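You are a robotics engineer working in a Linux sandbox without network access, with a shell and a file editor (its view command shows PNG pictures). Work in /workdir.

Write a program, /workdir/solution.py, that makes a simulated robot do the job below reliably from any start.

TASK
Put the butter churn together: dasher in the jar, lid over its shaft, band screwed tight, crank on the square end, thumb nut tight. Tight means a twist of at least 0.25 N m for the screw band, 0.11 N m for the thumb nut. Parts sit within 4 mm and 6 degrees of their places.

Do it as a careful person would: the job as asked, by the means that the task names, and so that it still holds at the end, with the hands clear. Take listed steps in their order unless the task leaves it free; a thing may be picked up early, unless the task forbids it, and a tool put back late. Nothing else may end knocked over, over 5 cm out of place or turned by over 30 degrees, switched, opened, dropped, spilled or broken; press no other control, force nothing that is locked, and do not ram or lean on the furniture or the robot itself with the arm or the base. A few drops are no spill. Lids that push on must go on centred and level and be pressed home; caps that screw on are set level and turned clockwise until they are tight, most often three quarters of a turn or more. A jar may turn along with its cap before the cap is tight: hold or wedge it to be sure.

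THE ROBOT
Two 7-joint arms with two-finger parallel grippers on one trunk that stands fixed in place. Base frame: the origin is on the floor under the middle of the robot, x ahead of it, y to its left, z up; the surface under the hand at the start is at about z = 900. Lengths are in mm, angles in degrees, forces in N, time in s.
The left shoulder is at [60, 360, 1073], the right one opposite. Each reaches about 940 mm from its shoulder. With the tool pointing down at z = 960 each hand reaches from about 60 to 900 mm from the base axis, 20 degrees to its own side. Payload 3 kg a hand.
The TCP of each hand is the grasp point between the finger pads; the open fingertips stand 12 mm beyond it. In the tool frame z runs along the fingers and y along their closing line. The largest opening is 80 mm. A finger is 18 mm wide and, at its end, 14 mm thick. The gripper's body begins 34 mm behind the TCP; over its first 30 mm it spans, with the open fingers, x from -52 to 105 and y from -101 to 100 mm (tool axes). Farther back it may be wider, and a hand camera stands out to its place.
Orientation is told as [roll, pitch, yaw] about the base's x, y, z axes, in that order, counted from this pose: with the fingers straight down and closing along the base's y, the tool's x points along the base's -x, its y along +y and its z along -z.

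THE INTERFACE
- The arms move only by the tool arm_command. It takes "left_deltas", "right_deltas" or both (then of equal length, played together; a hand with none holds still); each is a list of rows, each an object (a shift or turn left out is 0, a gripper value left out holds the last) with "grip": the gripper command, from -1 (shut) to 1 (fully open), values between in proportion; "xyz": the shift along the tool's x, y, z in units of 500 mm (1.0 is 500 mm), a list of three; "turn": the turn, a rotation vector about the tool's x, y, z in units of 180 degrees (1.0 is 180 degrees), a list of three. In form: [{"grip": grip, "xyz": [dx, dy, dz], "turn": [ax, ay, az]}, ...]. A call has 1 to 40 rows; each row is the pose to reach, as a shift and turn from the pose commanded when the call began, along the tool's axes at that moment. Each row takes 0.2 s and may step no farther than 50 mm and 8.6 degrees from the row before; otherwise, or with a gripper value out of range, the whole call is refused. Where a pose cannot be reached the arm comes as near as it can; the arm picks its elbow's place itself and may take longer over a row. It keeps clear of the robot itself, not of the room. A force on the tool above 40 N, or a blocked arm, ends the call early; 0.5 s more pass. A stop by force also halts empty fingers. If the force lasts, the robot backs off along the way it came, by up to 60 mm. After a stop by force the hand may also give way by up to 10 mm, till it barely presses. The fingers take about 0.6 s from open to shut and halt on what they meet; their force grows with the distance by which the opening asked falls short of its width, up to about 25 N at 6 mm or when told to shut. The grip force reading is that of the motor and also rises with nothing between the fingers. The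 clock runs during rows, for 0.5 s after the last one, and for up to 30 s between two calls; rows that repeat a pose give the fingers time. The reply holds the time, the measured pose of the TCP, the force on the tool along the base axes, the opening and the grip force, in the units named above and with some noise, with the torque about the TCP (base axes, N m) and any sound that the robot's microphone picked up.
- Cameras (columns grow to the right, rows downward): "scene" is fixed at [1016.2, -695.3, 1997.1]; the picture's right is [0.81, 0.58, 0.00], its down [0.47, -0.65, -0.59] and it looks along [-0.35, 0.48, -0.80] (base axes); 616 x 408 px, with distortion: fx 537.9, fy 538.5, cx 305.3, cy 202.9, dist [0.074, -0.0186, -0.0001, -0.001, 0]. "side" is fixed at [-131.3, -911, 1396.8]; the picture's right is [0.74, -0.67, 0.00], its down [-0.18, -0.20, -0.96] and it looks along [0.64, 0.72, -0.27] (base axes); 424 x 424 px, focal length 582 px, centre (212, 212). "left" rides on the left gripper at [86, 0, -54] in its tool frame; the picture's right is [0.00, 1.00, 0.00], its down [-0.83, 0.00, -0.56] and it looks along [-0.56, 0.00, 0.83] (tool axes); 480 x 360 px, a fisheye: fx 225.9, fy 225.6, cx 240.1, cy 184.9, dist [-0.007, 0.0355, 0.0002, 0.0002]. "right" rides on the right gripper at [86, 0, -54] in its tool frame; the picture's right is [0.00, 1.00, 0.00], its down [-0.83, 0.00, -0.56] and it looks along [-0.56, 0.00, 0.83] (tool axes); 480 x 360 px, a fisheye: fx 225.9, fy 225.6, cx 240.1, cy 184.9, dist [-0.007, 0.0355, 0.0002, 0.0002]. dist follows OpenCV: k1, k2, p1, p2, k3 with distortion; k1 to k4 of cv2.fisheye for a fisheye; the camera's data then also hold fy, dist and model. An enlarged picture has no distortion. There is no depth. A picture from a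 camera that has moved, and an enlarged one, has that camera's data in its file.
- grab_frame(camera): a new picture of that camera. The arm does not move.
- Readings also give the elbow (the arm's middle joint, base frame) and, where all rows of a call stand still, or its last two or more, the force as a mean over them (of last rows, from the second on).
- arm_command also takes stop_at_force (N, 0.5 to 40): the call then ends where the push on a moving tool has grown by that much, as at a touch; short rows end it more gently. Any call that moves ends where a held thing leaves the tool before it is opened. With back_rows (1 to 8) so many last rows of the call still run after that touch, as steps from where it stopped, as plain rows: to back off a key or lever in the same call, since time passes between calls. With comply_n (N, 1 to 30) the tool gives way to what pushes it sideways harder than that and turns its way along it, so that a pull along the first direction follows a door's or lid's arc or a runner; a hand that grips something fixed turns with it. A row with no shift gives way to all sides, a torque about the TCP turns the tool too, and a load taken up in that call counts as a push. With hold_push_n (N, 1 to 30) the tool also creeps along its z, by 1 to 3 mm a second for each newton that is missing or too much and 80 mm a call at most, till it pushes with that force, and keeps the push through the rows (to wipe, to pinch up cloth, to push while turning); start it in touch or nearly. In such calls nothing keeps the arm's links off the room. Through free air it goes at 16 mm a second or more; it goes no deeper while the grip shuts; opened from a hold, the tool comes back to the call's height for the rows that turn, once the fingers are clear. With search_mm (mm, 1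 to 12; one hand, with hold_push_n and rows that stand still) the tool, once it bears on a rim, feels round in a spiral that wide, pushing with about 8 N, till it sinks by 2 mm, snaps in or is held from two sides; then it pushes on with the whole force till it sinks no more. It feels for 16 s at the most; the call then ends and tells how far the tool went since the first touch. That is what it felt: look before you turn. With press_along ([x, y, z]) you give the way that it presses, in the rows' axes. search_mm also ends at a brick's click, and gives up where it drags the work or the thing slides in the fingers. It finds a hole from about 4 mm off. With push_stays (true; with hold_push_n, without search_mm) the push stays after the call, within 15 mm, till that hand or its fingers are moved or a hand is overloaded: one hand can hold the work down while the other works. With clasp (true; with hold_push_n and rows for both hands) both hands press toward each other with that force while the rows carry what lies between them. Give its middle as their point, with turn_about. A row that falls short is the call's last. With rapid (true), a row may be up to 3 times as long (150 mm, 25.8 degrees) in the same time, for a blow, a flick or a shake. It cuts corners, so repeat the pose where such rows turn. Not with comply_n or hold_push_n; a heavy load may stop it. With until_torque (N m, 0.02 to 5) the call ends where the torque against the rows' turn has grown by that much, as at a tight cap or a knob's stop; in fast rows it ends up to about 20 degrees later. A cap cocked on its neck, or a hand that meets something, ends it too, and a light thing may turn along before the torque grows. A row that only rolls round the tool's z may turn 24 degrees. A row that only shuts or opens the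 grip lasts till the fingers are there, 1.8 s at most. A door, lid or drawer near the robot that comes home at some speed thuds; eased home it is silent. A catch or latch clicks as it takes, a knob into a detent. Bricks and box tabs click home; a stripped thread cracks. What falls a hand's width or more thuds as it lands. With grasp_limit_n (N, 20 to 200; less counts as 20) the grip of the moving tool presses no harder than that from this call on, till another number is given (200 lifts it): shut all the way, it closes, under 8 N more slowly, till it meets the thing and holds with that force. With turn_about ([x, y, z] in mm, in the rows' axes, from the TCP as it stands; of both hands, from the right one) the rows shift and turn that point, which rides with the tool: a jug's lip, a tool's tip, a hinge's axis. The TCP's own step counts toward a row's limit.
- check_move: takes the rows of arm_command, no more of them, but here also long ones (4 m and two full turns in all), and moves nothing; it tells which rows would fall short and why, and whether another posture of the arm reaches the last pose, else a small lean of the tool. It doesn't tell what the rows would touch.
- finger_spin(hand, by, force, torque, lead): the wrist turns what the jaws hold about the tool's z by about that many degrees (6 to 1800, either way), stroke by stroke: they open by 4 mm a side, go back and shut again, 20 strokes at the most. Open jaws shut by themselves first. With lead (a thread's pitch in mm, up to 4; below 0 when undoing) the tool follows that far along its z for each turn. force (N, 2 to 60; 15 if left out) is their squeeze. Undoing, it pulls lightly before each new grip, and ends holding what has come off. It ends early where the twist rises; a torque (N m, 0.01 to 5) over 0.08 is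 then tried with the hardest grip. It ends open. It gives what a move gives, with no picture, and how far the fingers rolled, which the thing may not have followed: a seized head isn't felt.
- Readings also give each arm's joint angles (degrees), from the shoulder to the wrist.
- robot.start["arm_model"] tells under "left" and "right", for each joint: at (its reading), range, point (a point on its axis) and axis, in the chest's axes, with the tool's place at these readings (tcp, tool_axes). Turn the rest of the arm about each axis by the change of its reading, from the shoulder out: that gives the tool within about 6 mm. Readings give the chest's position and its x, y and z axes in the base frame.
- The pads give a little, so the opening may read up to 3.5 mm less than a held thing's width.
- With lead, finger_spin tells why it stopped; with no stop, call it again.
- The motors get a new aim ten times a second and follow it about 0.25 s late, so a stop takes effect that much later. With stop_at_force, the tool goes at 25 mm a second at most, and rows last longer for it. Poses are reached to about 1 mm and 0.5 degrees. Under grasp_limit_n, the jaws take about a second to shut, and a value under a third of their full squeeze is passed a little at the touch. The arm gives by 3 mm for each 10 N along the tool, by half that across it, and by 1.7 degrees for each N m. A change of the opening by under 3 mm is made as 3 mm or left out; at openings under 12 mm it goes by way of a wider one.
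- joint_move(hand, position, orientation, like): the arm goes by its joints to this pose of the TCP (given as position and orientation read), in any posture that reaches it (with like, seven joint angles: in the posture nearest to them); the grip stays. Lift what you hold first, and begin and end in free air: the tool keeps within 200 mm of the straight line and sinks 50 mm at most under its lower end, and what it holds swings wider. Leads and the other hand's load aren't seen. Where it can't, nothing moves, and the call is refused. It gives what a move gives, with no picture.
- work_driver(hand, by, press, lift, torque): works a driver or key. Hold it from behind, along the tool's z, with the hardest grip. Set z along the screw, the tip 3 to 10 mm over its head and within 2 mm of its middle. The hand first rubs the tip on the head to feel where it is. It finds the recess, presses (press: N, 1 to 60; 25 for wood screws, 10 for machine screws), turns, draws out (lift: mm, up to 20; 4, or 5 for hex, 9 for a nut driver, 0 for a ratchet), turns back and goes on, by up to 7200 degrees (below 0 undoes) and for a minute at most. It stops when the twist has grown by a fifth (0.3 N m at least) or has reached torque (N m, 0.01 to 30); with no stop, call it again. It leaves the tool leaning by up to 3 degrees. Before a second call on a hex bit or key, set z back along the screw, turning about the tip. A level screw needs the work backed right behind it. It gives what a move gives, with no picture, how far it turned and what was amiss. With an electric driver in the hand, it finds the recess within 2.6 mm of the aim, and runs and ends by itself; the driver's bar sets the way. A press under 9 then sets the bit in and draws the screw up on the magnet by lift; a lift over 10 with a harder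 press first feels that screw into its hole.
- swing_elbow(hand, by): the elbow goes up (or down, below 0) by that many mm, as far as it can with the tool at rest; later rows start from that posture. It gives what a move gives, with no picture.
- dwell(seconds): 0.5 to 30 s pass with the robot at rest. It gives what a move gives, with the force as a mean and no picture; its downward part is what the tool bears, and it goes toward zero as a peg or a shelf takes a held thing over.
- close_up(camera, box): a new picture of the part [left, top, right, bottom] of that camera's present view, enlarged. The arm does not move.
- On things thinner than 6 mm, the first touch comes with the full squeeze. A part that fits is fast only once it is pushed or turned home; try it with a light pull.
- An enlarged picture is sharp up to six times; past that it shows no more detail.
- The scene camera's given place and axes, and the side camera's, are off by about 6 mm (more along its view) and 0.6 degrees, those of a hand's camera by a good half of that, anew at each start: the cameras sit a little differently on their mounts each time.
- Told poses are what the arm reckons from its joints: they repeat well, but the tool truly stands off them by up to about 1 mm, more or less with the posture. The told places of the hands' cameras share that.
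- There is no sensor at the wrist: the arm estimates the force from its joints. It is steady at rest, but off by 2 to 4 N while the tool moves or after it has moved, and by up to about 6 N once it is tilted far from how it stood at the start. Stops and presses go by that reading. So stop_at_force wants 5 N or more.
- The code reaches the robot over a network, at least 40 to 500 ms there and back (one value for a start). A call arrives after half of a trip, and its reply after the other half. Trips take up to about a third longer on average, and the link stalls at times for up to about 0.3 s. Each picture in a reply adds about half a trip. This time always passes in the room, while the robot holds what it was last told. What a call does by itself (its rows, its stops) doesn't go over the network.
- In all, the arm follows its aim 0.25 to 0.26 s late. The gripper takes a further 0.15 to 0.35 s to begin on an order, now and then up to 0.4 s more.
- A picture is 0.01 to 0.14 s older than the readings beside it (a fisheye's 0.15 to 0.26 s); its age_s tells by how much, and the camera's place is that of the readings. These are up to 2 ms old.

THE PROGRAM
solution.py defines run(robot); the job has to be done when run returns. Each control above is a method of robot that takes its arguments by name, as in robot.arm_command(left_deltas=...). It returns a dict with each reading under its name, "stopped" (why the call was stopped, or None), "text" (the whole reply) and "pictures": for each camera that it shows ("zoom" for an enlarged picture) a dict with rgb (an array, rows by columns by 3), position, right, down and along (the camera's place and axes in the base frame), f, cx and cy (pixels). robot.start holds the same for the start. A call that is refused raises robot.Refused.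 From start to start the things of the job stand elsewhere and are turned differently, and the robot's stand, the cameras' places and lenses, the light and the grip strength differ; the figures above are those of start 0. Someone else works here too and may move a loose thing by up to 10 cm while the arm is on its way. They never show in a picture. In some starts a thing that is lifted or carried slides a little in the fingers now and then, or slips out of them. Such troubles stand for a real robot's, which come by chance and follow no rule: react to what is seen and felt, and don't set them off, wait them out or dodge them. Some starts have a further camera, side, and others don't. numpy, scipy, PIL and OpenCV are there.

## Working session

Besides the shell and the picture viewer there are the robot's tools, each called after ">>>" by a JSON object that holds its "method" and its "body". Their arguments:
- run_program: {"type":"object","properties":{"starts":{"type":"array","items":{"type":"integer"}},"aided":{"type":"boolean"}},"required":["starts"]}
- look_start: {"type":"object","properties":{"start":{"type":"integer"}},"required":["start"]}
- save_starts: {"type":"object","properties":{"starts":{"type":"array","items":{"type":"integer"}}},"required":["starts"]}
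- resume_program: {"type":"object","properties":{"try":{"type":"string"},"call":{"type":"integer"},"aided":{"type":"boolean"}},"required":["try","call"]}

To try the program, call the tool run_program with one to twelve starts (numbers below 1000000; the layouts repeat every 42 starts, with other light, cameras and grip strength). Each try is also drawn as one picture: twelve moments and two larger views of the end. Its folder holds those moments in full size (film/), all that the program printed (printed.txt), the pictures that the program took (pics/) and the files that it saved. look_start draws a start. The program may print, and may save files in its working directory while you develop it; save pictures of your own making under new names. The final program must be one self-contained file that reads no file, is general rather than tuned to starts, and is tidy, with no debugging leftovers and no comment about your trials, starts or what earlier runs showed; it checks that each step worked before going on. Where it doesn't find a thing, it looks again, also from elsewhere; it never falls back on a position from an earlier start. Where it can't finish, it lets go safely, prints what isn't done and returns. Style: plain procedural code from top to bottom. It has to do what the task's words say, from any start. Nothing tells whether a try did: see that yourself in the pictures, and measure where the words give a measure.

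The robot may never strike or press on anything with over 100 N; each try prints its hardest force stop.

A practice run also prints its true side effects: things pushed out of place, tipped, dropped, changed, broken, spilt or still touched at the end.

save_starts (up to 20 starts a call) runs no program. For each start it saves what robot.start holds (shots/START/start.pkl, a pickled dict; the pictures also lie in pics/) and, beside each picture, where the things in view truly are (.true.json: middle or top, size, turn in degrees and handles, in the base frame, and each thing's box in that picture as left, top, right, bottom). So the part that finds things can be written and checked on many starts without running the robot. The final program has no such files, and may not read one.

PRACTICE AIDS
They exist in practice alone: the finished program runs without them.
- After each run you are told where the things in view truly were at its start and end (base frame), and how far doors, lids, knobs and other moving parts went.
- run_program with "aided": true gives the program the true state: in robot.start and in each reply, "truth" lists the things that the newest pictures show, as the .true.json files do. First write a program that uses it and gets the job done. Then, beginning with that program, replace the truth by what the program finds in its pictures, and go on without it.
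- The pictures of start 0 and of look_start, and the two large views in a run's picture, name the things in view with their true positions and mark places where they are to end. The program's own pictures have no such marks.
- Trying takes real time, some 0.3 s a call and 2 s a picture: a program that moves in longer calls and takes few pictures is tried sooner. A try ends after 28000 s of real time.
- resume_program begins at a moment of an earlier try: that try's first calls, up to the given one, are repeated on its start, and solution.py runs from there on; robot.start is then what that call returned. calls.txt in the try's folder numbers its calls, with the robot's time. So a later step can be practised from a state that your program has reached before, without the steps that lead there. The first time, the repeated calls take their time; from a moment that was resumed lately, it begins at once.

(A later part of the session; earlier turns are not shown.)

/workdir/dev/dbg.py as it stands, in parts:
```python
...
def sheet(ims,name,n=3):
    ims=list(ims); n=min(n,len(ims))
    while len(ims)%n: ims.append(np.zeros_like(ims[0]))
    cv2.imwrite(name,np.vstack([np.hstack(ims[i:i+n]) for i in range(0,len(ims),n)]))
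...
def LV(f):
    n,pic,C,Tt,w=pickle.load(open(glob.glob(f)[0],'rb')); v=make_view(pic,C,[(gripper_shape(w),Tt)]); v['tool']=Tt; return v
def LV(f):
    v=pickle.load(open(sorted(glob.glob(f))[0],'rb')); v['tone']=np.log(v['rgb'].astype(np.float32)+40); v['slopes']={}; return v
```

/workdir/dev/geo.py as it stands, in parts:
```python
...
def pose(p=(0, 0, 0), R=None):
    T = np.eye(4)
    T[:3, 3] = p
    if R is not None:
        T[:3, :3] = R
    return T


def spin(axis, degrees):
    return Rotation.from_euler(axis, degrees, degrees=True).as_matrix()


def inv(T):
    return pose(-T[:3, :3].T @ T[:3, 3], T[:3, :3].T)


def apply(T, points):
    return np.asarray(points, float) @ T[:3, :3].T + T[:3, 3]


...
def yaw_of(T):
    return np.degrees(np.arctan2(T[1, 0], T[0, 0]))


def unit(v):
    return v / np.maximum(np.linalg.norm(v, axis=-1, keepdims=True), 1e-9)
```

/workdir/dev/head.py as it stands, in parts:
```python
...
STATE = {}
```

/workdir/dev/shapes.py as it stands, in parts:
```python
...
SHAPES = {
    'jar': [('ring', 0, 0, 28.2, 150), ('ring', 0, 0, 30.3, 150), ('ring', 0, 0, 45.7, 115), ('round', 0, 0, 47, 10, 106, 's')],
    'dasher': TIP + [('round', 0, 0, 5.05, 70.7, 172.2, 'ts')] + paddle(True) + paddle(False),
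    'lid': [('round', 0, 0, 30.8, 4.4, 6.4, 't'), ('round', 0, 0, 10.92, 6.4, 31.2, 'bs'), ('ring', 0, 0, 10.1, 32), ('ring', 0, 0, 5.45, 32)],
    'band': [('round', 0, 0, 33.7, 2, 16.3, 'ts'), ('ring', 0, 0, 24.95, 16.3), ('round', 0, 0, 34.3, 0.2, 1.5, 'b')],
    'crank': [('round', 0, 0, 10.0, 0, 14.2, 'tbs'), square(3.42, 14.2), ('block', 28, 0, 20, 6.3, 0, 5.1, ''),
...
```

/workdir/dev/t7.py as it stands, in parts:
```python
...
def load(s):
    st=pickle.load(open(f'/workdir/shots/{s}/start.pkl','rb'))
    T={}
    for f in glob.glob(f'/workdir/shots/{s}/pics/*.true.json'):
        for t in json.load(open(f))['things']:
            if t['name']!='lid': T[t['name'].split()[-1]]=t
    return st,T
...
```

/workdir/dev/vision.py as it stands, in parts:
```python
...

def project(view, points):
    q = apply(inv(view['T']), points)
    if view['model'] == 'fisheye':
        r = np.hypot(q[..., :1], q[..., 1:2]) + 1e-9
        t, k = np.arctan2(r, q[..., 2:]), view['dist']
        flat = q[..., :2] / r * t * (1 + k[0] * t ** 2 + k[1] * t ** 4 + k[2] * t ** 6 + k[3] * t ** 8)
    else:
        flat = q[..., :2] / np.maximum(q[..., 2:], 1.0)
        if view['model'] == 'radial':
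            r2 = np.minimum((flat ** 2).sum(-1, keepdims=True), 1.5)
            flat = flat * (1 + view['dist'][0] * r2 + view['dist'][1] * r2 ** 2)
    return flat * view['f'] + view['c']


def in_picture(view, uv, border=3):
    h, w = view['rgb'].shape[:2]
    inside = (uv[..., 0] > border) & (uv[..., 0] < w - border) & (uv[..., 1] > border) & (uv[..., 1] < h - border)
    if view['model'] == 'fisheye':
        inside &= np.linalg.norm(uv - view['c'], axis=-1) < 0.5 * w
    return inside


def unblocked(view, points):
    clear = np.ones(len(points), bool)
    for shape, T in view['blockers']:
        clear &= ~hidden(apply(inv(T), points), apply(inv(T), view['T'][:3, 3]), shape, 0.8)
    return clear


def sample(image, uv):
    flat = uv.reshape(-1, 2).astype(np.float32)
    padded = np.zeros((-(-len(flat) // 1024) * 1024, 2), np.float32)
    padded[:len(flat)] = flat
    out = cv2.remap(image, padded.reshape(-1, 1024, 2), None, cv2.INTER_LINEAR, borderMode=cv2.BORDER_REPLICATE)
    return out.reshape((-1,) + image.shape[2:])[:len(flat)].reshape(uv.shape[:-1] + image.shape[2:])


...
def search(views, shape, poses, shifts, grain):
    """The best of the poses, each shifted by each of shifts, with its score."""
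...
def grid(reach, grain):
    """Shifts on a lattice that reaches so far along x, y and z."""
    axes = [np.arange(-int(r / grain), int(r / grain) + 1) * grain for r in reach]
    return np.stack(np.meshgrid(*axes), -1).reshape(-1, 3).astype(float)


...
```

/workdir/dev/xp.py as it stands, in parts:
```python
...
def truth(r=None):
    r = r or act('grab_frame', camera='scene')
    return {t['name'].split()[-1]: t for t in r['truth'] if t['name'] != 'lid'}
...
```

View /workdir/v/a.png

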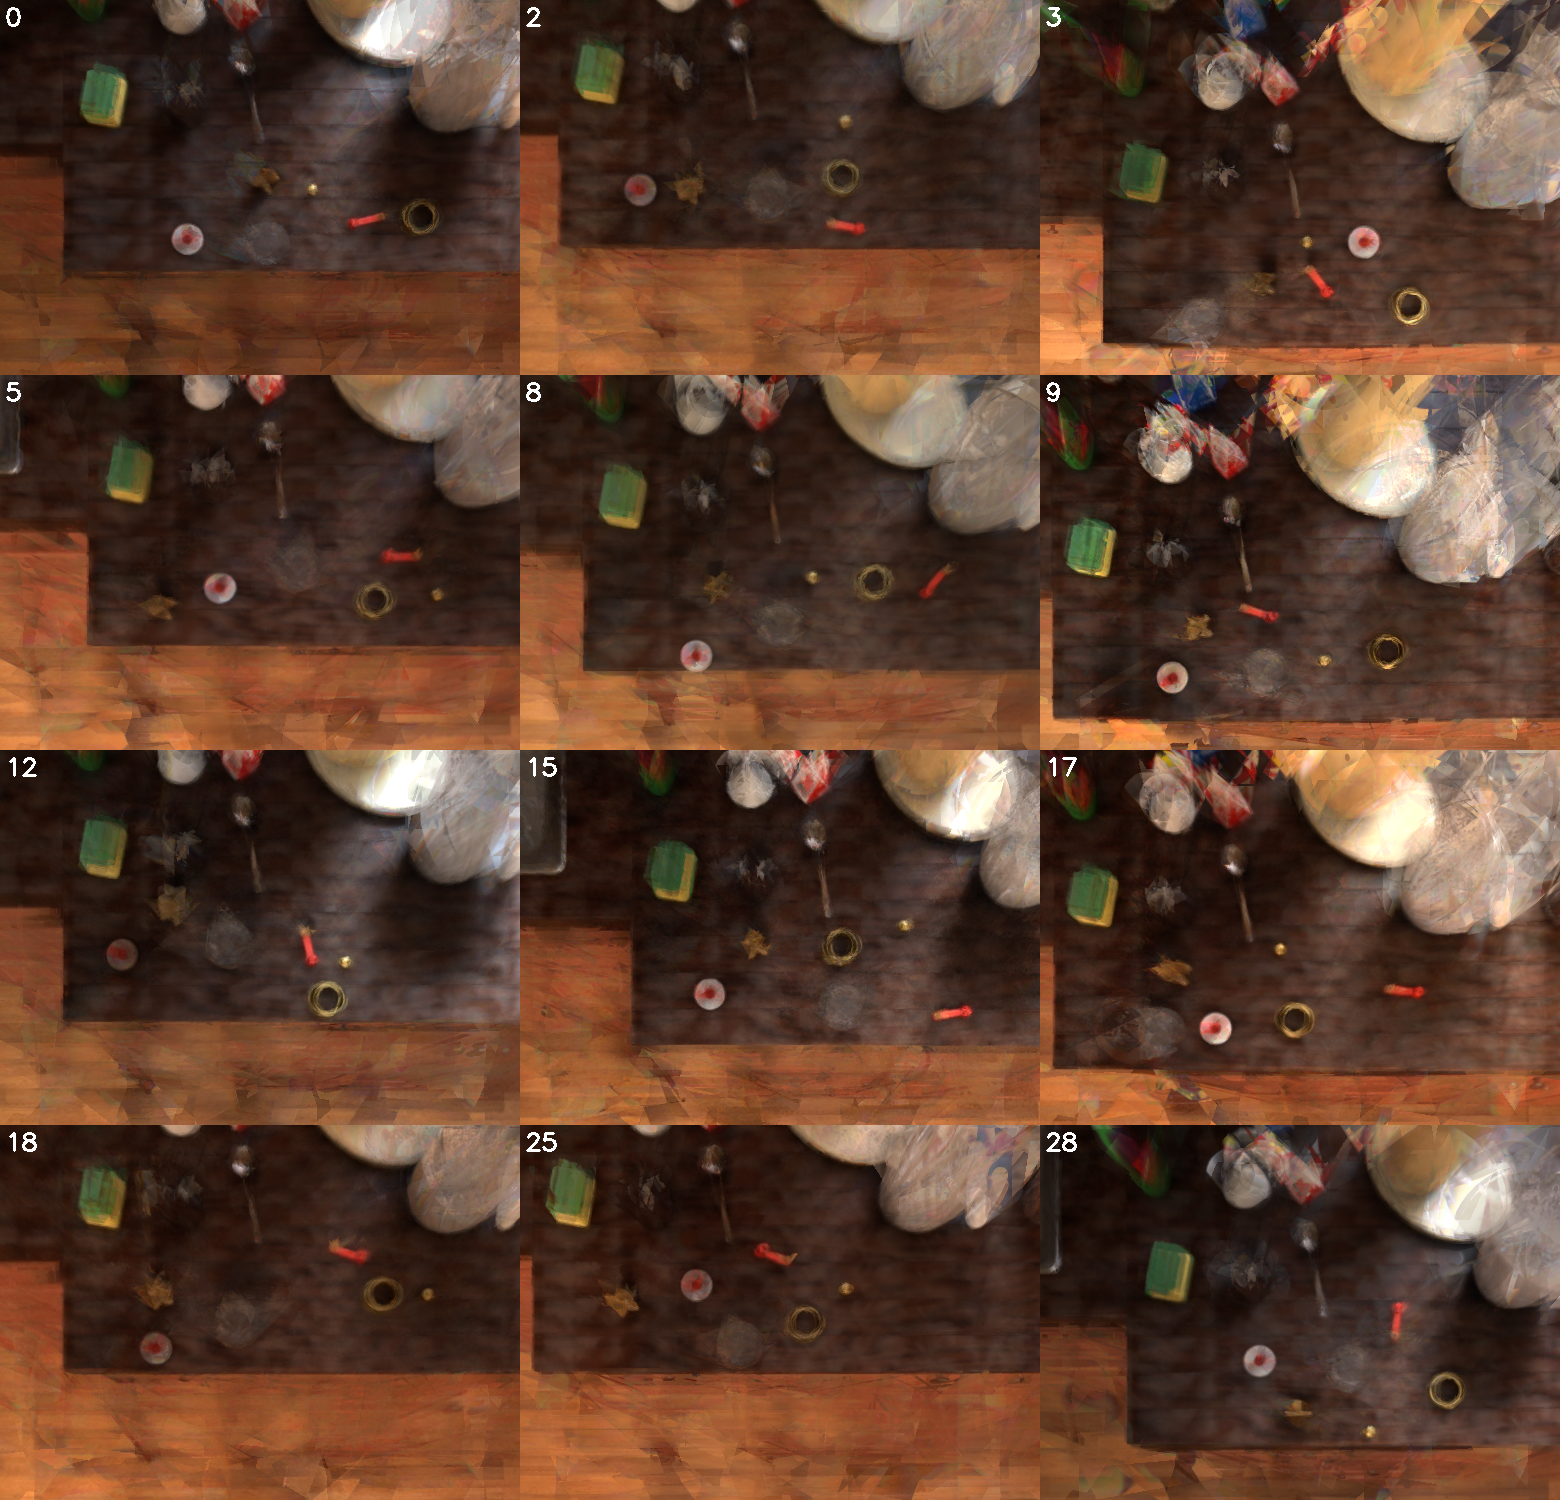

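```bash
cd /workdir/dev; cat > t19.py <<'E'
exec(open('/workdir/dev/dbg.py').read())
S=[0,2,3,5,8,9,12,15,17,18,25,28]
def ring(r,z,n=12): a=np.arange(n)*2*np.pi/n; return np.c_[r*np.cos(a),r*np.sin(a),0*a+z]
def foot(name,T):
    t=T[name]; p=np.r_[t['centre'][:2],901.5]; R=spin('z',t['yaw'])
    if name=='crank': p=p-27.5*R[:,0]
    return pose(p,R)
pts={'lidhub':('lid',ring(5,22)),'liddisc':('lid',ring(23,6)),'band':('band',ring(30,15)),'nut':('nut',ring(4,9)),'crankhub':('crank',ring(4,7)),'knob':('crank',ring(2,28)+[55,0,0]),'shaft':('dasher',np.c_[np.zeros((12,2)),np.linspace(20,160,12)]),'jarfloor':('jar',ring(20,5)),'bare':('nut',ring(45,0)),'bare2':('lid',ring(60,0))}
if __name__=='__main__':
  A={k:[] for k in pts}
  for s in S:
    d=f'/workdir/runs/032_start{s}/'; T,m=pickle.load(open(d+'truth.pkl','rb'))
    V=[LV(f) for f in sorted(glob.glob(d+'v*_survey.pkl'))]
    P=grid([280,450,0],10)+[730,0,902]
    L=[]
    for v in V:
        uv=project(v,P); ok=in_picture(v,uv)&unblocked(v,P)
        c=sample(v['rgb'].astype(np.float32),uv[ok]); b=c.sum(1)
        g=np.median(c[b<np.percentile(b,60)],0); L.append(g)
        n=np.log(v['rgb'].astype(np.float32)+8)-np.log(g+8).astype(np.float32)
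        for k,(name,p) in pts.items():
            if name not in T: continue
            q=apply(foot(name,T),p); uv=project(v,q); ok=in_picture(v,uv)&unblocked(v,q)
            if ok.any(): A[k]+=list(sample(n,uv[ok]))
    print(s,np.min(L,0),np.median(L,0),np.max(L,0),[k for k in SHAPES if k not in T])
  for k,a in A.items():
    a=np.array(a); print(f'{k:9s}','R',np.percentile(a[:,0],[10,25,50,75,90]),'G',np.percentile(a[:,1],[10,25,50,75,90]),'R-G',np.percentile(a[:,0]-a[:,1],[10,25,50,75,90]),'G-B',np.percentile(a[:,1]-a[:,2],[10,25,50,75,90]))
E
time python3 -W ignore t19.py; python3 -c "
import pickle
T,m=pickle.load(open('/workdir/runs/032_start5/truth.pkl','rb'))
for k,t in T.items(): print(k,{a:b for a,b in t.items() if a not in('box',)})"
```

```text
0 [23.62 15.19 10.99] [39.08 25.73 18.01] [54.43 33.81 26.92] []
2 [30.44 18.24 13.  ] [35.94 23.3  17.01] [46.27 29.83 22.3 ] []
3 [32.05 19.62 13.2 ] [40.68 24.61 17.26] [54.97 36.43 27.81] []
5 [28.67 16.18 11.11] [38.77 23.65 16.72] [48.9  29.31 21.52] []
8 [36.72 22.72 14.47] [46.1  30.17 22.1 ] [66.42 43.22 31.75] []
9 [15.31  7.84  5.12] [32.05 20.76 15.39] [36.92 26.24 20.58] []
12 [21.46 13.5   8.65] [29.52 19.86 14.42] [41.94 27.44 20.42] []
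15 [15.17  8.3   5.94] [28.32 17.2  11.62] [39.34 24.54 17.29] []
17 [22.45 11.53  6.88] [34.27 20.14 13.87] [42.38 25.35 18.06] []
18 [30.09 17.03 10.83] [39.13 21.73 14.59] [49.05 27.58 19.26] []
25 [24.62 13.27  8.69] [40.34 23.18 15.28] [47.55 27.27 18.  ] []
28 [22.37 13.06  9.55] [32.97 21.03 16.35] [53.67 33.68 25.52] []
lidhub    R [0.44 0.72 0.98 1.2  1.36] G [-0.68 -0.11  0.24  0.53  0.81] R-G [0.3  0.62 0.78 0.9  1.12] G-B [-0.19 -0.12 -0.06 -0.01  0.05]
liddisc   R [0.27 0.54 0.9  1.25 1.53] G [0.21 0.52 1.03 1.47 1.84] R-G [-0.33 -0.27 -0.21 -0.06  0.31] G-B [-0.27 -0.22 -0.16 -0.08  0.02]
band      R [0.5  0.77 1.08 1.4  1.64] G [0.62 0.92 1.27 1.58 1.86] R-G [-0.28 -0.21 -0.16 -0.12 -0.07] G-B [-0.    0.1   0.18  0.25  0.3 ]
nut       R [0.59 0.83 1.08 1.32 1.53] G [0.64 0.91 1.19 1.47 1.73] R-G [-0.25 -0.18 -0.12 -0.06  0.01] G-B [0.07 0.18 0.3  0.42 0.57]
crankhub  R [0.64 0.9  1.14 1.32 1.5 ] G [-0.39  0.06  0.42  0.74  1.02] R-G [0.19 0.55 0.74 0.91 1.18] G-B [-0.24 -0.13 -0.05  0.01  0.11]
knob      R [0.82 1.02 1.22 1.45 1.64] G [0.82 1.05 1.25 1.5  1.74] R-G [-0.13 -0.08 -0.04  0.01  0.05] G-B [0.13 0.2  0.27 0.33 0.38]
shaft     R [0.54 0.82 1.04 1.24 1.39] G [0.52 0.82 1.08 1.29 1.45] R-G [-0.13 -0.08 -0.03  0.03  0.07] G-B [0.14 0.2  0.29 0.36 0.43]
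jarfloor  R [0.13 0.24 0.4  0.58 0.75] G [0.26 0.4  0.58 0.79 0.99] R-G [-0.28 -0.23 -0.19 -0.14 -0.1 ] G-B [-0.22 -0.18 -0.14 -0.1  -0.06]
bare      R [-0.1   0.06  0.24  0.45  0.67] G [-0.11  0.08  0.3   0.57  0.81] R-G [-0.19 -0.12 -0.06  0.    0.06] G-B [-0.2  -0.14 -0.08 -0.02  0.04]
bare2     R [-0.35 -0.12  0.13  0.36  0.61] G [-0.39 -0.14  0.15  0.4   0.69] R-G [-0.14 -0.08 -0.02  0.05  0.12] G-B [-0.16 -0.1  -0.05 -0.    0.08]
jar {'name': 'churn jar', 'centre': [762.0, -71.0, 975.0], 'size': [94.0, 94.0, 150.0], 'yaw': 131.0, 'tilt': 0, 'foot_top_z': [900.0, 1050.0]}
dasher {'name': 'wooden dasher', 'centre': [686.0, 194.0, 999.0], 'size': [51.0, 51.0, 198.0], 'yaw': 30.0, 'tilt': 0, 'foot_top_z': [900.0, 1097.0]}
lid {'name': 'churn lid', 'centre': [725.0, 82.0, 916.0], 'size': [62.0, 62.0, 32.0], 'yaw': 102.0, 'tilt': 0, 'foot_top_z': [900.0, 932.0]}
crank {'name': 'crank', 'centre': [788.0, -281.0, 921.0], 'size': [74.0, 19.0, 42.0], 'yaw': -90.0, 'tilt': 0, 'foot_top_z': [900.0, 942.0]}
band {'name': 'screw band', 'centre': [697.0, -225.0, 908.0], 'size': [69.0, 69.0, 16.0], 'yaw': 164.0, 'tilt': 0, 'foot_top_z': [900.0, 916.0]}
nut {'name': 'thumb nut', 'centre': [709.0, -351.0, 907.0], 'size': [21.0, 21.0, 14.0], 'yaw': 32.0, 'tilt': 0, 'foot_top_z': [900.0, 914.0]}
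strainer {'name': 'mesh strainer', 'centre': [920.0, -391.0, 1018.0], 'size': [409.0, 208.0, 85.0], 'yaw': -38.0, 'tilt': 0, 'foot_top_z': [975.0, 1061.0]}
real	0m3.538s
user	0m3.516s
sys	0m0.155s
```

```bash
cd /workdir/dev; cat > scene.py <<'E'


# ---------------------------------------------------------------- the counter and what stands on it

CELL = 4.0
CORNER = np.array([320.0, -640.0])
CELLS = (200, 320)
LAYER = 10.0
LAYERS = 31

# What a part looks like from afar: rings of one colour, each as (colour, radius, height).
MARKS = {
    'jar': [('edge', 29.3, 150), ('edge', 46, 112), ('edge', 30, 141), ('bare', 62, 0), ('bare', 14, 150)],
    'dasher': [('gold', 0, 20), ('gold', 0, 60), ('gold', 0, 110), ('gold', 0, 160), ('bare', 36, 140), ('bare', 50, 0)],
    'lid': [('red', 4, 20), ('pale', 23, 6), ('bare', 46, 0)],
    'band': [('gold', 30, 14), ('bare', 9, 0), ('bare', 52, 0)],
    'crank': [('red', 4, 6), ('bare', 26, 0)],
    'nut': [('gold', 4, 8), ('bare', 24, 0), ('bare', 12, 50)],
}


def cell_points(height):
    x, y = np.meshgrid(*(c + CELL * np.arange(n) for c, n in zip(CORNER, CELLS)), indexing='ij')
    return np.c_[x.ravel(), y.ravel(), np.full(x.size, STATE['floor'] + height)]


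def above(value, limit, width):
    return 0.5 + 0.5 * np.tanh((value - limit) / width)


def colours(view):
    """For each pixel, how much it is of the bare counter, of brass or wood, red, pale, and on an edge."""
    if 'colours' not in view:
        points = cell_points(0)[::11]
        uv = project(view, points)
        ground = sample(view['rgb'].astype(np.float32), uv[in_picture(view, uv) & unblocked(view, points) & (points[:, 0] > 480)])
        ground = np.median(ground[ground.sum(1) <= np.percentile(ground.sum(1), 50)], 0)
        r, g, b = np.moveaxis(np.log((cv2.GaussianBlur(view['rgb'].astype(np.float32), (0, 0), 0.6) + 8) / (ground + 8)), 2, 0)
        gold, red = above(g - b, 0.08, 0.08) * above(g, 0.45, 0.25), above(r - g, 0.35, 0.15) * above(r, 0.45, 0.25)
        slope = ndimage.gaussian_gradient_magnitude(view['tone'].mean(2), 0.8)
        view['colours'] = {'bare': (1 - gold) * (1 - red) * above(-g, -0.85, 0.2), 'gold': gold, 'red': red,
                           'pale': above(g, 0.6, 0.4) * (1 - gold) * (1 - red), 'edge': above(slope, 0.035, 0.025)}
    return view['colours']


def colour_layer(views, colour, height):
    """For each cell at this height: the sum of this colour over the views, and how many views show it."""
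    points = cell_points(height)
    total, count = np.zeros(len(points)), np.zeros(len(points))
    for view in views:
        uv = project(view, points)
        shown = in_picture(view, uv) & (sample(open_pixels(view), uv) > 0.5)
        total += shown * sample(colours(view)[colour], uv)
        count += shown
    return total.reshape(CELLS), count.reshape(CELLS)
E
echo
```

```text
(no output)
```

```bash
cd /workdir/dev; cat > scene.py <<'E'


# ---------------------------------------------------------------- the counter and what stands on it

CELL = 4.0
CORNER = np.array([320.0, -640.0])
CELLS = (200, 320)
LAYERS = 32

# What a part looks like from afar: rings of one colour, each as (colour, radius, height).
MARKS = {
    'jar': [('edge', 29.3, 150), ('edge', 46, 112), ('edge', 30, 141), ('bare', 62, 0), ('bare', 14, 150)],
    'dasher': [('gold', 0, 20), ('gold', 0, 60), ('gold', 0, 112), ('gold', 0, 150), ('bare', 36, 150), ('bare', 50, 0)],
    'lid': [('red', 4, 20), ('pale', 23, 6), ('bare', 46, 0)],
    'band': [('gold', 30, 14), ('bare', 9, 0), ('bare', 52, 0)],
    'crank': [('red', 4, 6), ('bare', 26, 0)],
    'nut': [('gold', 4, 6), ('bare', 24, 0), ('bare', 12, 60)],
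}


def cell_points(height, stride=1):
    x, y = np.meshgrid(*(c + CELL * np.arange(0, n, stride) for c, n in zip(CORNER, CELLS)), indexing='ij')
    return np.stack([x, y, np.full(x.shape, STATE['floor'] + height)], -1)


def above(value, limit, width):
    return 0.5 + 0.5 * np.tanh((value - limit) / width)


def open_pixels(view):
    """Which pixels of a fisheye picture show the room, rather than the hand or what it holds."""
    h, w = view['rgb'].shape[:2]
    uv = np.stack(np.meshgrid(np.arange(1.0, w, 3), np.arange(1.0, h, 3)), -1).reshape(-1, 2)
    flat = (uv - view['c']) / view['f']
    angle = np.linspace(0, 1.5, 100)
    angle = np.interp(np.linalg.norm(flat, axis=1), bent(angle, view['dist']), angle)[:, None]
    clear = unblocked(view, apply(view['T'], 400 * np.c_[unit(flat) * np.sin(angle), np.cos(angle)])) & in_picture(view, uv)
    return cv2.resize(ndimage.minimum_filter(clear.reshape(h // 3, w // 3), 3).astype(np.float32), (w, h))


def colours(view):
    """For each pixel: whether it shows the room, and how much it is of the bare counter, of brass or wood, red, pale, on an edge."""
    if 'colours' not in view:
        shown, rgb = open_pixels(view), cv2.GaussianBlur(view['rgb'].astype(np.float32), (0, 0), 0.6)
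        uv = project(view, cell_points(0, 3)[13:])
        ground = sample(rgb, uv[sample(shown, uv) > 0.5])
        ground = np.median(ground[ground.sum(1) <= np.percentile(ground.sum(1), 50)], 0)
        r, g, b = np.moveaxis(np.log((rgb + 8) / (ground + 8)), 2, 0)
        gold, red = above(g - b, 0.08, 0.08) * above(g, 0.45, 0.25), above(r - g, 0.35, 0.15) * above(r, 0.45, 0.25)
        plain = (1 - gold) * (1 - red)
        maps = {'shown': 1, 'bare': plain * above(-g, -0.85, 0.2), 'gold': gold, 'red': red, 'pale': plain * above(g, 0.6, 0.4),
                'edge': above(ndimage.gaussian_gradient_magnitude(view['tone'].mean(2), 0.8), 0.035, 0.025)}
        maps['clear'] = ndimage.minimum_filter(maps['bare'], 3) > 0.75
        view['colours'] = {name: (shown * values).astype(np.float32) for name, values in maps.items()}
    return view['colours']


def colour_sums(views, names, points):
    """For each of these colours, its sum over the views at these points."""
    pixels = [project(view, points) for view in views]
    return [sum(sample(colours(view)[name], uv) for view, uv in zip(views, pixels)) for name in names]


def likely_places(views, name):
    """For each cell, how well the colours around it agree with this part standing there."""
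    score = np.ones(CELLS)
    for colour, radius, height in MARKS[name]:
        total, shown = colour_sums(views, (colour, 'shown'), cell_points(height))
        steps = np.arange(-int(radius / CELL) - 1, int(radius / CELL) + 2)
        ring = np.maximum(1 - abs(np.hypot(*np.meshgrid(steps, steps)) - radius / CELL), 0)
        score *= cv2.filter2D(total, -1, ring / ring.sum()) / (cv2.filter2D(shown, -1, ring / ring.sum()) + 0.3)
    return score
E
python3 - <<'E'
s=open('/workdir/dev/vision.py').read()
old=s[s.index('def project'):s.index('def in_picture')]
new='''def bent(angle, k):
    return angle * (1 + k[0] * angle ** 2 + k[1] * angle ** 4 + k[2] * angle ** 6 + k[3] * angle ** 8)


def project(view, points):
    q = apply(inv(view['T']), points).astype(np.float32)
    if view['model'] == 'fisheye':
        r = np.hypot(q[..., :1], q[..., 1:2]) + 1e-9
        flat = q[..., :2] / r * bent(np.arctan2(r, q[..., 2:]), view['dist'])
    else:
        flat = q[..., :2] / np.maximum(q[..., 2:], 1.0)
    return flat * view['f'] + view['c']


'''
new=new.replace(".astype(np.float32)","")
new=new.replace("return angle * (1 + k[0] * angle ** 2 + k[1] * angle ** 4 + k[2] * angle ** 6 + k[3] * angle ** 8)","return angle * np.polyval(np.r_[k[::-1], 1], angle * angle)")
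open('/workdir/dev/vision.py','w').write(s.replace(old,new))
E
cat > t20.py <<'E'
exec(open('/workdir/dev/dbg.py').read()); exec(open('/workdir/dev/scene.py').read())
import time
STATE['floor']=901.5
S=[0,2,3,5,8,9,12,15,17,18,25,28]
def foot(name,T):
    t=T[name]; p=np.r_[t['centre'][:2],901.5]; R=spin('z',t['yaw'])
    if name=='crank': p=p-27.5*R[:,0]
    return pose(p,R)
def data(s):
    d=f'/workdir/runs/032_start{s}/'; T,m=pickle.load(open(d+'truth.pkl','rb'))
    return T,[LV(f) for f in sorted(glob.glob(d+'v*_survey.pkl'))]
if __name__=='__main__':
  for s in S:
    T,V=data(s); t=time.time(); o=''
    for name in MARKS:
        sc=likely_places(V,name); P=cell_points(0)
        d=np.linalg.norm(P-foot(name,T)[:3,3],axis=-1)
        k=np.unravel_index(np.argmax(sc*(d<70)),CELLS); k2=np.unravel_index(np.argmax(sc*(d>70)),CELLS)
        o+=f' {name} {sc[k]:.2f}({d[k]:.0f})/{sc[k2]:.2f}'
    print(s,o,'%.1fs'%(time.time()-t))
E
python3 t20.py
```

```text
0  jar 0.19(2)/0.26 dasher 0.21(2)/0.13 lid 0.49(4)/0.21 band 0.45(2)/0.27 crank 0.64(7)/0.40 nut 0.30(3)/0.39 3.8s
2  jar 0.29(3)/0.25 dasher 0.22(5)/0.05 lid 0.39(2)/0.11 band 0.32(3)/0.28 crank 0.64(3)/0.42 nut 0.53(3)/0.41 2.9s
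3  jar 0.11(3)/0.20 dasher 0.20(2)/0.19 lid 0.56(4)/0.14 band 0.49(4)/0.23 crank 0.70(2)/0.43 nut 0.68(3)/0.37 2.6s
5  jar 0.22(2)/0.20 dasher 0.21(3)/0.27 lid 0.47(2)/0.14 band 0.42(3)/0.27 crank 0.60(10)/0.51 nut 0.65(6)/0.39 2.3s
8  jar 0.22(1)/0.18 dasher 0.19(5)/0.16 lid 0.40(3)/0.13 band 0.40(1)/0.26 crank 0.72(5)/0.34 nut 0.55(4)/0.34 2.4s
9  jar 0.23(1)/0.23 dasher 0.28(4)/0.16 lid 0.45(5)/0.13 band 0.56(1)/0.25 crank 0.54(6)/0.44 nut 0.49(4)/0.40 2.4s
12  jar 0.25(1)/0.18 dasher 0.21(3)/0.23 lid 0.27(4)/0.16 band 0.35(1)/0.21 crank 0.58(7)/0.55 nut 0.33(5)/0.41 2.3s
15  jar 0.22(1)/0.13 dasher 0.32(5)/0.18 lid 0.49(2)/0.14 band 0.34(0)/0.23 crank 0.63(3)/0.34 nut 0.42(1)/0.38 2.3s
17  jar 0.22(4)/0.21 dasher 0.34(2)/0.14 lid 0.52(4)/0.16 band 0.48(2)/0.26 crank 0.61(5)/0.35 nut 0.59(3)/0.41 2.4s
18  jar 0.29(3)/0.21 dasher 0.27(4)/0.03 lid 0.33(1)/0.07 band 0.49(1)/0.23 crank 0.55(4)/0.29 nut 0.69(2)/0.44 2.2s
25  jar 0.22(2)/0.22 dasher 0.34(3)/0.04 lid 0.39(2)/0.03 band 0.40(1)/0.27 crank 0.51(2)/0.34 nut 0.61(2)/0.38 2.2s
28  jar 0.19(2)/0.11 dasher 0.29(2)/0.19 lid 0.49(2)/0.17 band 0.50(2)/0.24 crank 0.35(9)/0.24 nut 0.37(2)/0.39 2.2s
```

```bash
cd /workdir/dev; cat >> scene.py <<'E'


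def map_counter(views):
    """Find where the counter is, and how high things may stand on it: all is taken that no two views show to be clear."""
    bare, shown = colour_sums(views, ('bare', 'shown'), cell_points(0))
    bare = ndimage.binary_opening(bare > 0.5 * shown + 0.5, iterations=4)
    STATE['counter'] = np.maximum.accumulate(bare, 0)
    taken = np.stack([colour_sums(views, ('clear',), cell_points(8 + 2 * CELL * k, 2))[0] < 1.5 for k in range(LAYERS)], -1)
    STATE['taken'] = taken & STATE['counter'][::2, ::2, None]


def find(views, name, tries=6):
    """The places where the views show this part standing, best first, each as (score, pose)."""
    score = likely_places(views, name) * (ndimage.distance_transform_edt(STATE['counter']) > 3)
    score *= score == ndimage.maximum_filter(score, 9)
    found = []
    for k in np.argsort(-score.ravel())[:tries]:
        place = cell_points(0).reshape(-1, 3)[k]
        near = [view for view in views if sample(colours(view)['shown'], project(view, place[None]))[0] > 0.5]
        near = sorted(near, key=lambda view: np.linalg.norm(view['T'][:3, 3] - place))[:6]
        turns = range(0, {'crank': 360, 'dasher': 90}.get(name, 1), 12)
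        T = search(near, SHAPES[name], [pose(place, spin('z', a)) for a in turns], grid([12, 12, 0], 3), 3)[0]
        T, edges = search(near, SHAPES[name], [T @ pose(R=spin('z', a)) for a in (-5, 0, 5)], grid([3, 3, 0], 1), 1)
        found.append((edges, score.ravel()[k], T))
    return sorted(found, key=lambda f: -f[0] * f[1] ** 0.5)
E
cat > t21.py <<'E'
__name__='x'; exec(open('/workdir/dev/t20.py').read())
ims=[]
for s in S:
    T,V=data(s); t=time.time(); o=''
    map_counter(V)
    H=(STATE['taken']*np.arange(1,LAYERS+1)).max(-1)[::-1,::-1]
    im=cv2.applyColorMap((H*255/LAYERS).astype(np.uint8),cv2.COLORMAP_JET); im[H==0]=60; im[~STATE['counter'][::2,::2][::-1,::-1]]=0
    im=cv2.resize(im,None,fx=3.3,fy=3.3,interpolation=cv2.INTER_NEAREST); cv2.putText(im,str(s),(5,320),0,.8,(255,255,255),2); ims.append(im)
    for name in MARKS:
        F=find(V,name); g=foot(name,T)
        d=[np.linalg.norm(f[2][:2,3]-g[:2,3]) for f in F]
        b=[f for f,x in zip(F,d) if x>60][0]
        o+=f' {name} {F[0][0]:.2f},{F[0][1]:.2f}({d[0]:.0f})/{b[0]:.2f},{b[1]:.2f}'
        if name in('crank','dasher'): m=360 if name=='crank' else 90; o+=' y%.0f'%((yaw_of(F[0][2])-yaw_of(g)+m/2)%m-m/2)
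    print(s,o,'%.1fs'%(time.time()-t))
sheet(ims,'/workdir/v/a.png',3)
E
python3 t21.py
```

```text
0  jar 0.39,0.19(1)/0.25,0.26 dasher 0.57,0.21(1)/0.29,0.13 y2 lid 0.83,0.49(1)/0.20,0.21 band 0.84,0.45(0)/0.10,0.25 crank 0.71,0.64(1)/0.26,0.40 y-1 nut 0.56,0.30(2)/0.33,0.39 8.2s
2  jar 0.39,0.29(1)/0.24,0.25 dasher 0.58,0.22(2)/0.15,0.05 y-1 lid 0.77,0.39(3)/0.18,0.11 band 0.84,0.32(2)/0.09,0.28 crank 0.64,0.64(2)/0.26,0.42 y-1 nut 0.48,0.53(2)/0.30,0.41 8.3s
3  jar 0.22,0.13(870)/0.22,0.13 dasher 0.57,0.20(1)/0.20,0.19 y0 lid 0.72,0.56(0)/0.25,0.14 band 0.86,0.49(0)/0.10,0.22 crank 0.68,0.70(2)/0.31,0.43 y-2 nut 0.65,0.68(1)/0.24,0.37 8.7s
5  jar 0.38,0.22(1)/0.35,0.16 dasher 0.59,0.21(0)/0.30,0.27 y-1 lid 0.78,0.47(1)/0.21,0.14 band 0.85,0.42(1)/0.15,0.17 crank 0.60,0.60(1)/0.33,0.51 y1 nut 0.62,0.65(0)/0.38,0.36 8.6s
8  jar 0.45,0.22(1)/0.26,0.18 dasher 0.61,0.19(2)/0.34,0.16 y-2 lid 0.23,0.13(494)/0.23,0.13 band 0.76,0.40(1)/0.10,0.25 crank 0.64,0.72(2)/0.32,0.34 y-0 nut 0.59,0.55(1)/0.30,0.34 7.9s
9  jar 0.42,0.23(1)/0.27,0.23 dasher 0.58,0.28(2)/0.21,0.16 y-0 lid 0.82,0.45(2)/0.20,0.13 band 0.81,0.56(1)/0.11,0.25 crank 0.62,0.54(1)/0.32,0.44 y1 nut 0.65,0.49(1)/0.28,0.35 8.6s
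12  jar 0.44,0.25(0)/0.29,0.18 dasher 0.63,0.21(1)/0.29,0.23 y-1 lid 0.80,0.27(1)/0.16,0.16 band 0.12,0.16(358)/0.12,0.16 crank 0.68,0.58(2)/0.29,0.55 y-2 nut 0.64,0.33(1)/0.31,0.41 8.6s
15  jar 0.38,0.22(1)/0.15,0.13 dasher 0.61,0.32(1)/0.25,0.18 y0 lid 0.80,0.49(0)/0.21,0.14 band 0.80,0.34(0)/0.11,0.16 crank 0.69,0.63(1)/0.34,0.34 y1 nut 0.64,0.42(1)/0.33,0.33 9.3s
17  jar 0.43,0.22(1)/0.28,0.21 dasher 0.54,0.34(2)/0.23,0.14 y-2 lid 0.76,0.52(2)/0.15,0.16 band 0.83,0.48(2)/0.11,0.26 crank 0.68,0.61(2)/0.27,0.35 y1 nut 0.65,0.59(4)/0.42,0.38 8.2s
18  jar 0.44,0.29(2)/0.20,0.21 dasher 0.56,0.27(0)/0.11,0.03 y0 lid 0.50,0.04(5)/0.14,0.07 band 0.77,0.49(2)/0.10,0.23 crank 0.59,0.55(2)/0.17,0.17 y1 nut 0.67,0.69(2)/0.34,0.41 8.6s
25  jar 0.49,0.22(0)/0.23,0.22 dasher 0.62,0.34(2)/0.12,0.03 y2 lid 0.77,0.39(1)/0.14,0.03 band 0.82,0.40(1)/0.18,0.19 crank 0.64,0.51(0)/0.28,0.34 y2 nut 0.48,0.61(1)/0.32,0.35 8.1s
28  jar 0.39,0.19(1)/0.24,0.09 dasher 0.60,0.29(0)/0.23,0.19 y0 lid 0.78,0.49(0)/0.19,0.16 band 0.85,0.50(0)/0.14,0.18 crank 0.63,0.25(0)/0.29,0.21 y-1 nut 0.29,0.33(510)/0.29,0.33 8.4s
```

View /workdir/v/a.png

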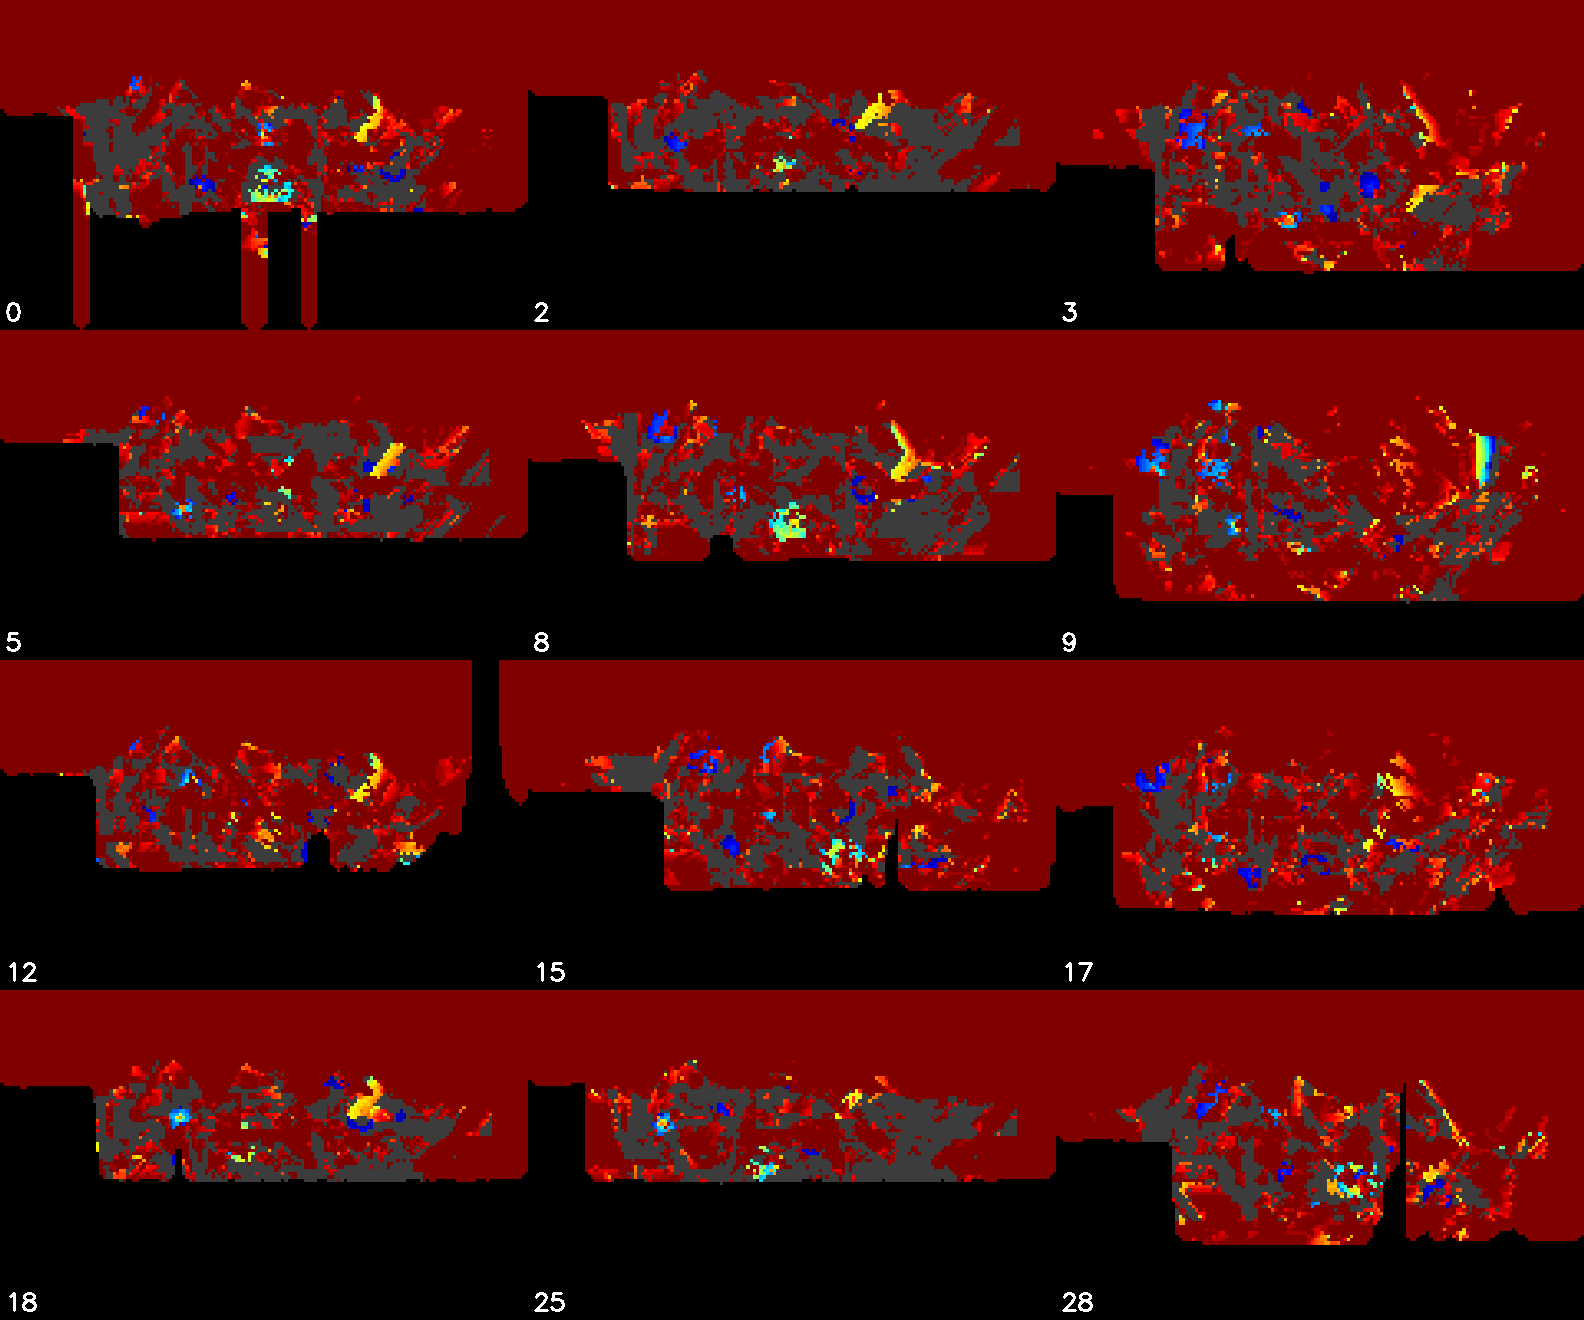

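```bash
cd /workdir/dev; python3 - <<'E'
s=open('scene.py').read()
old=s[s.index('def map_counter'):s.index('def find')]
new='''def on_map(cells, points):
    """The values that a map of the counter has under these points."""
    return sample(cells.astype(np.float32), ((points[..., :2] - CORNER) / CELL)[..., ::-1])


def map_counter(views):
    """Find where the counter is and what space over it is taken.

    Space is free where the bare counter is seen through it. The rest is taken where it hides counter that is known
    to be bare, or where it reaches all the way down.
    """
    bare, shown = colour_sums(views, ('bare', 'shown'), cell_points(0))
    bare = ndimage.binary_opening(bare > 0.5 * shown + 0.5, iterations=3)
    patches = ndimage.label(bare)[0]
    bare = patches == np.bincount(patches[bare]).argmax()
    counter = np.maximum.accumulate(bare, 0).astype(np.uint8)
    STATE['counter'] = cv2.morphologyEx(counter, cv2.MORPH_CLOSE, np.ones((1, 45))) > 0
    points = np.stack([cell_points(2 * CELL * (k + 1), 2) for k in range(LAYERS)], 2)
    clear, hiding = np.zeros((2,) + points.shape[:-1])
    for view in views:
        eye, uv = view['T'][:3, 3], project(view, points)
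        behind = eye + (points - eye) * (STATE['floor'] - eye[2]) / (points[..., 2:] - eye[2])
        clear += sample(colours(view)['clear'], uv)
        hiding += (sample(colours(view)['shown'] - colours(view)['bare'], uv) > 0.6) * on_map(bare, behind)
    STATE['dbg'] = clear, hiding
    taken = np.minimum.accumulate(clear < 1.5, 2) | ((clear < 1.5) & (hiding > 2.5))
    STATE['taken'] = taken & STATE['counter'][::2, ::2, None]


'''
s=s.replace(old,new).replace('LAYERS = 32','LAYERS = 28')
open('scene.py','w').write(s)
E
cat > t22.py <<'E'
__name__='x'; exec(open('/workdir/dev/t20.py').read())
ims=[]
def hm(s):
    H=(STATE['taken']*np.arange(1,LAYERS+1)).max(-1)[::-1,::-1]
    im=cv2.applyColorMap((H*255/LAYERS).astype(np.uint8),cv2.COLORMAP_JET); im[H==0]=60; im[~STATE['counter'][::2,::2][::-1,::-1]]=0
    im=cv2.resize(im,None,fx=3.3,fy=3.3,interpolation=cv2.INTER_NEAREST); cv2.putText(im,str(s),(5,320),0,.8,(255,255,255),2); return im
def px(p): return (int((CELLS[1]/2-(p[1]-CORNER[1])/8-.5)*3.3),int((CELLS[0]/2-(p[0]-CORNER[0])/8-.5)*3.3))
for s in S:
    T,V=data(s); t=time.time(); o=''
    map_counter(V); im=hm(s)
    for n in MARKS: cv2.circle(im,px(foot(n,T)[:3,3]),3,(255,255,255),1); cv2.putText(im,n[0],px(foot(n,T)[:3,3]+[0,-12,0]),0,.45,(255,255,255),1)
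    if 'strainer' in T: cv2.circle(im,px(np.array(T['strainer']['centre'])+[-162,126,0]),3,(255,0,255),-1)
    ims.append(im)
sheet(ims,'/workdir/v/a.png',3)
E
time python3 t22.py
```

```text
real	0m19.771s
user	0m20.259s
sys	0m1.000s
```

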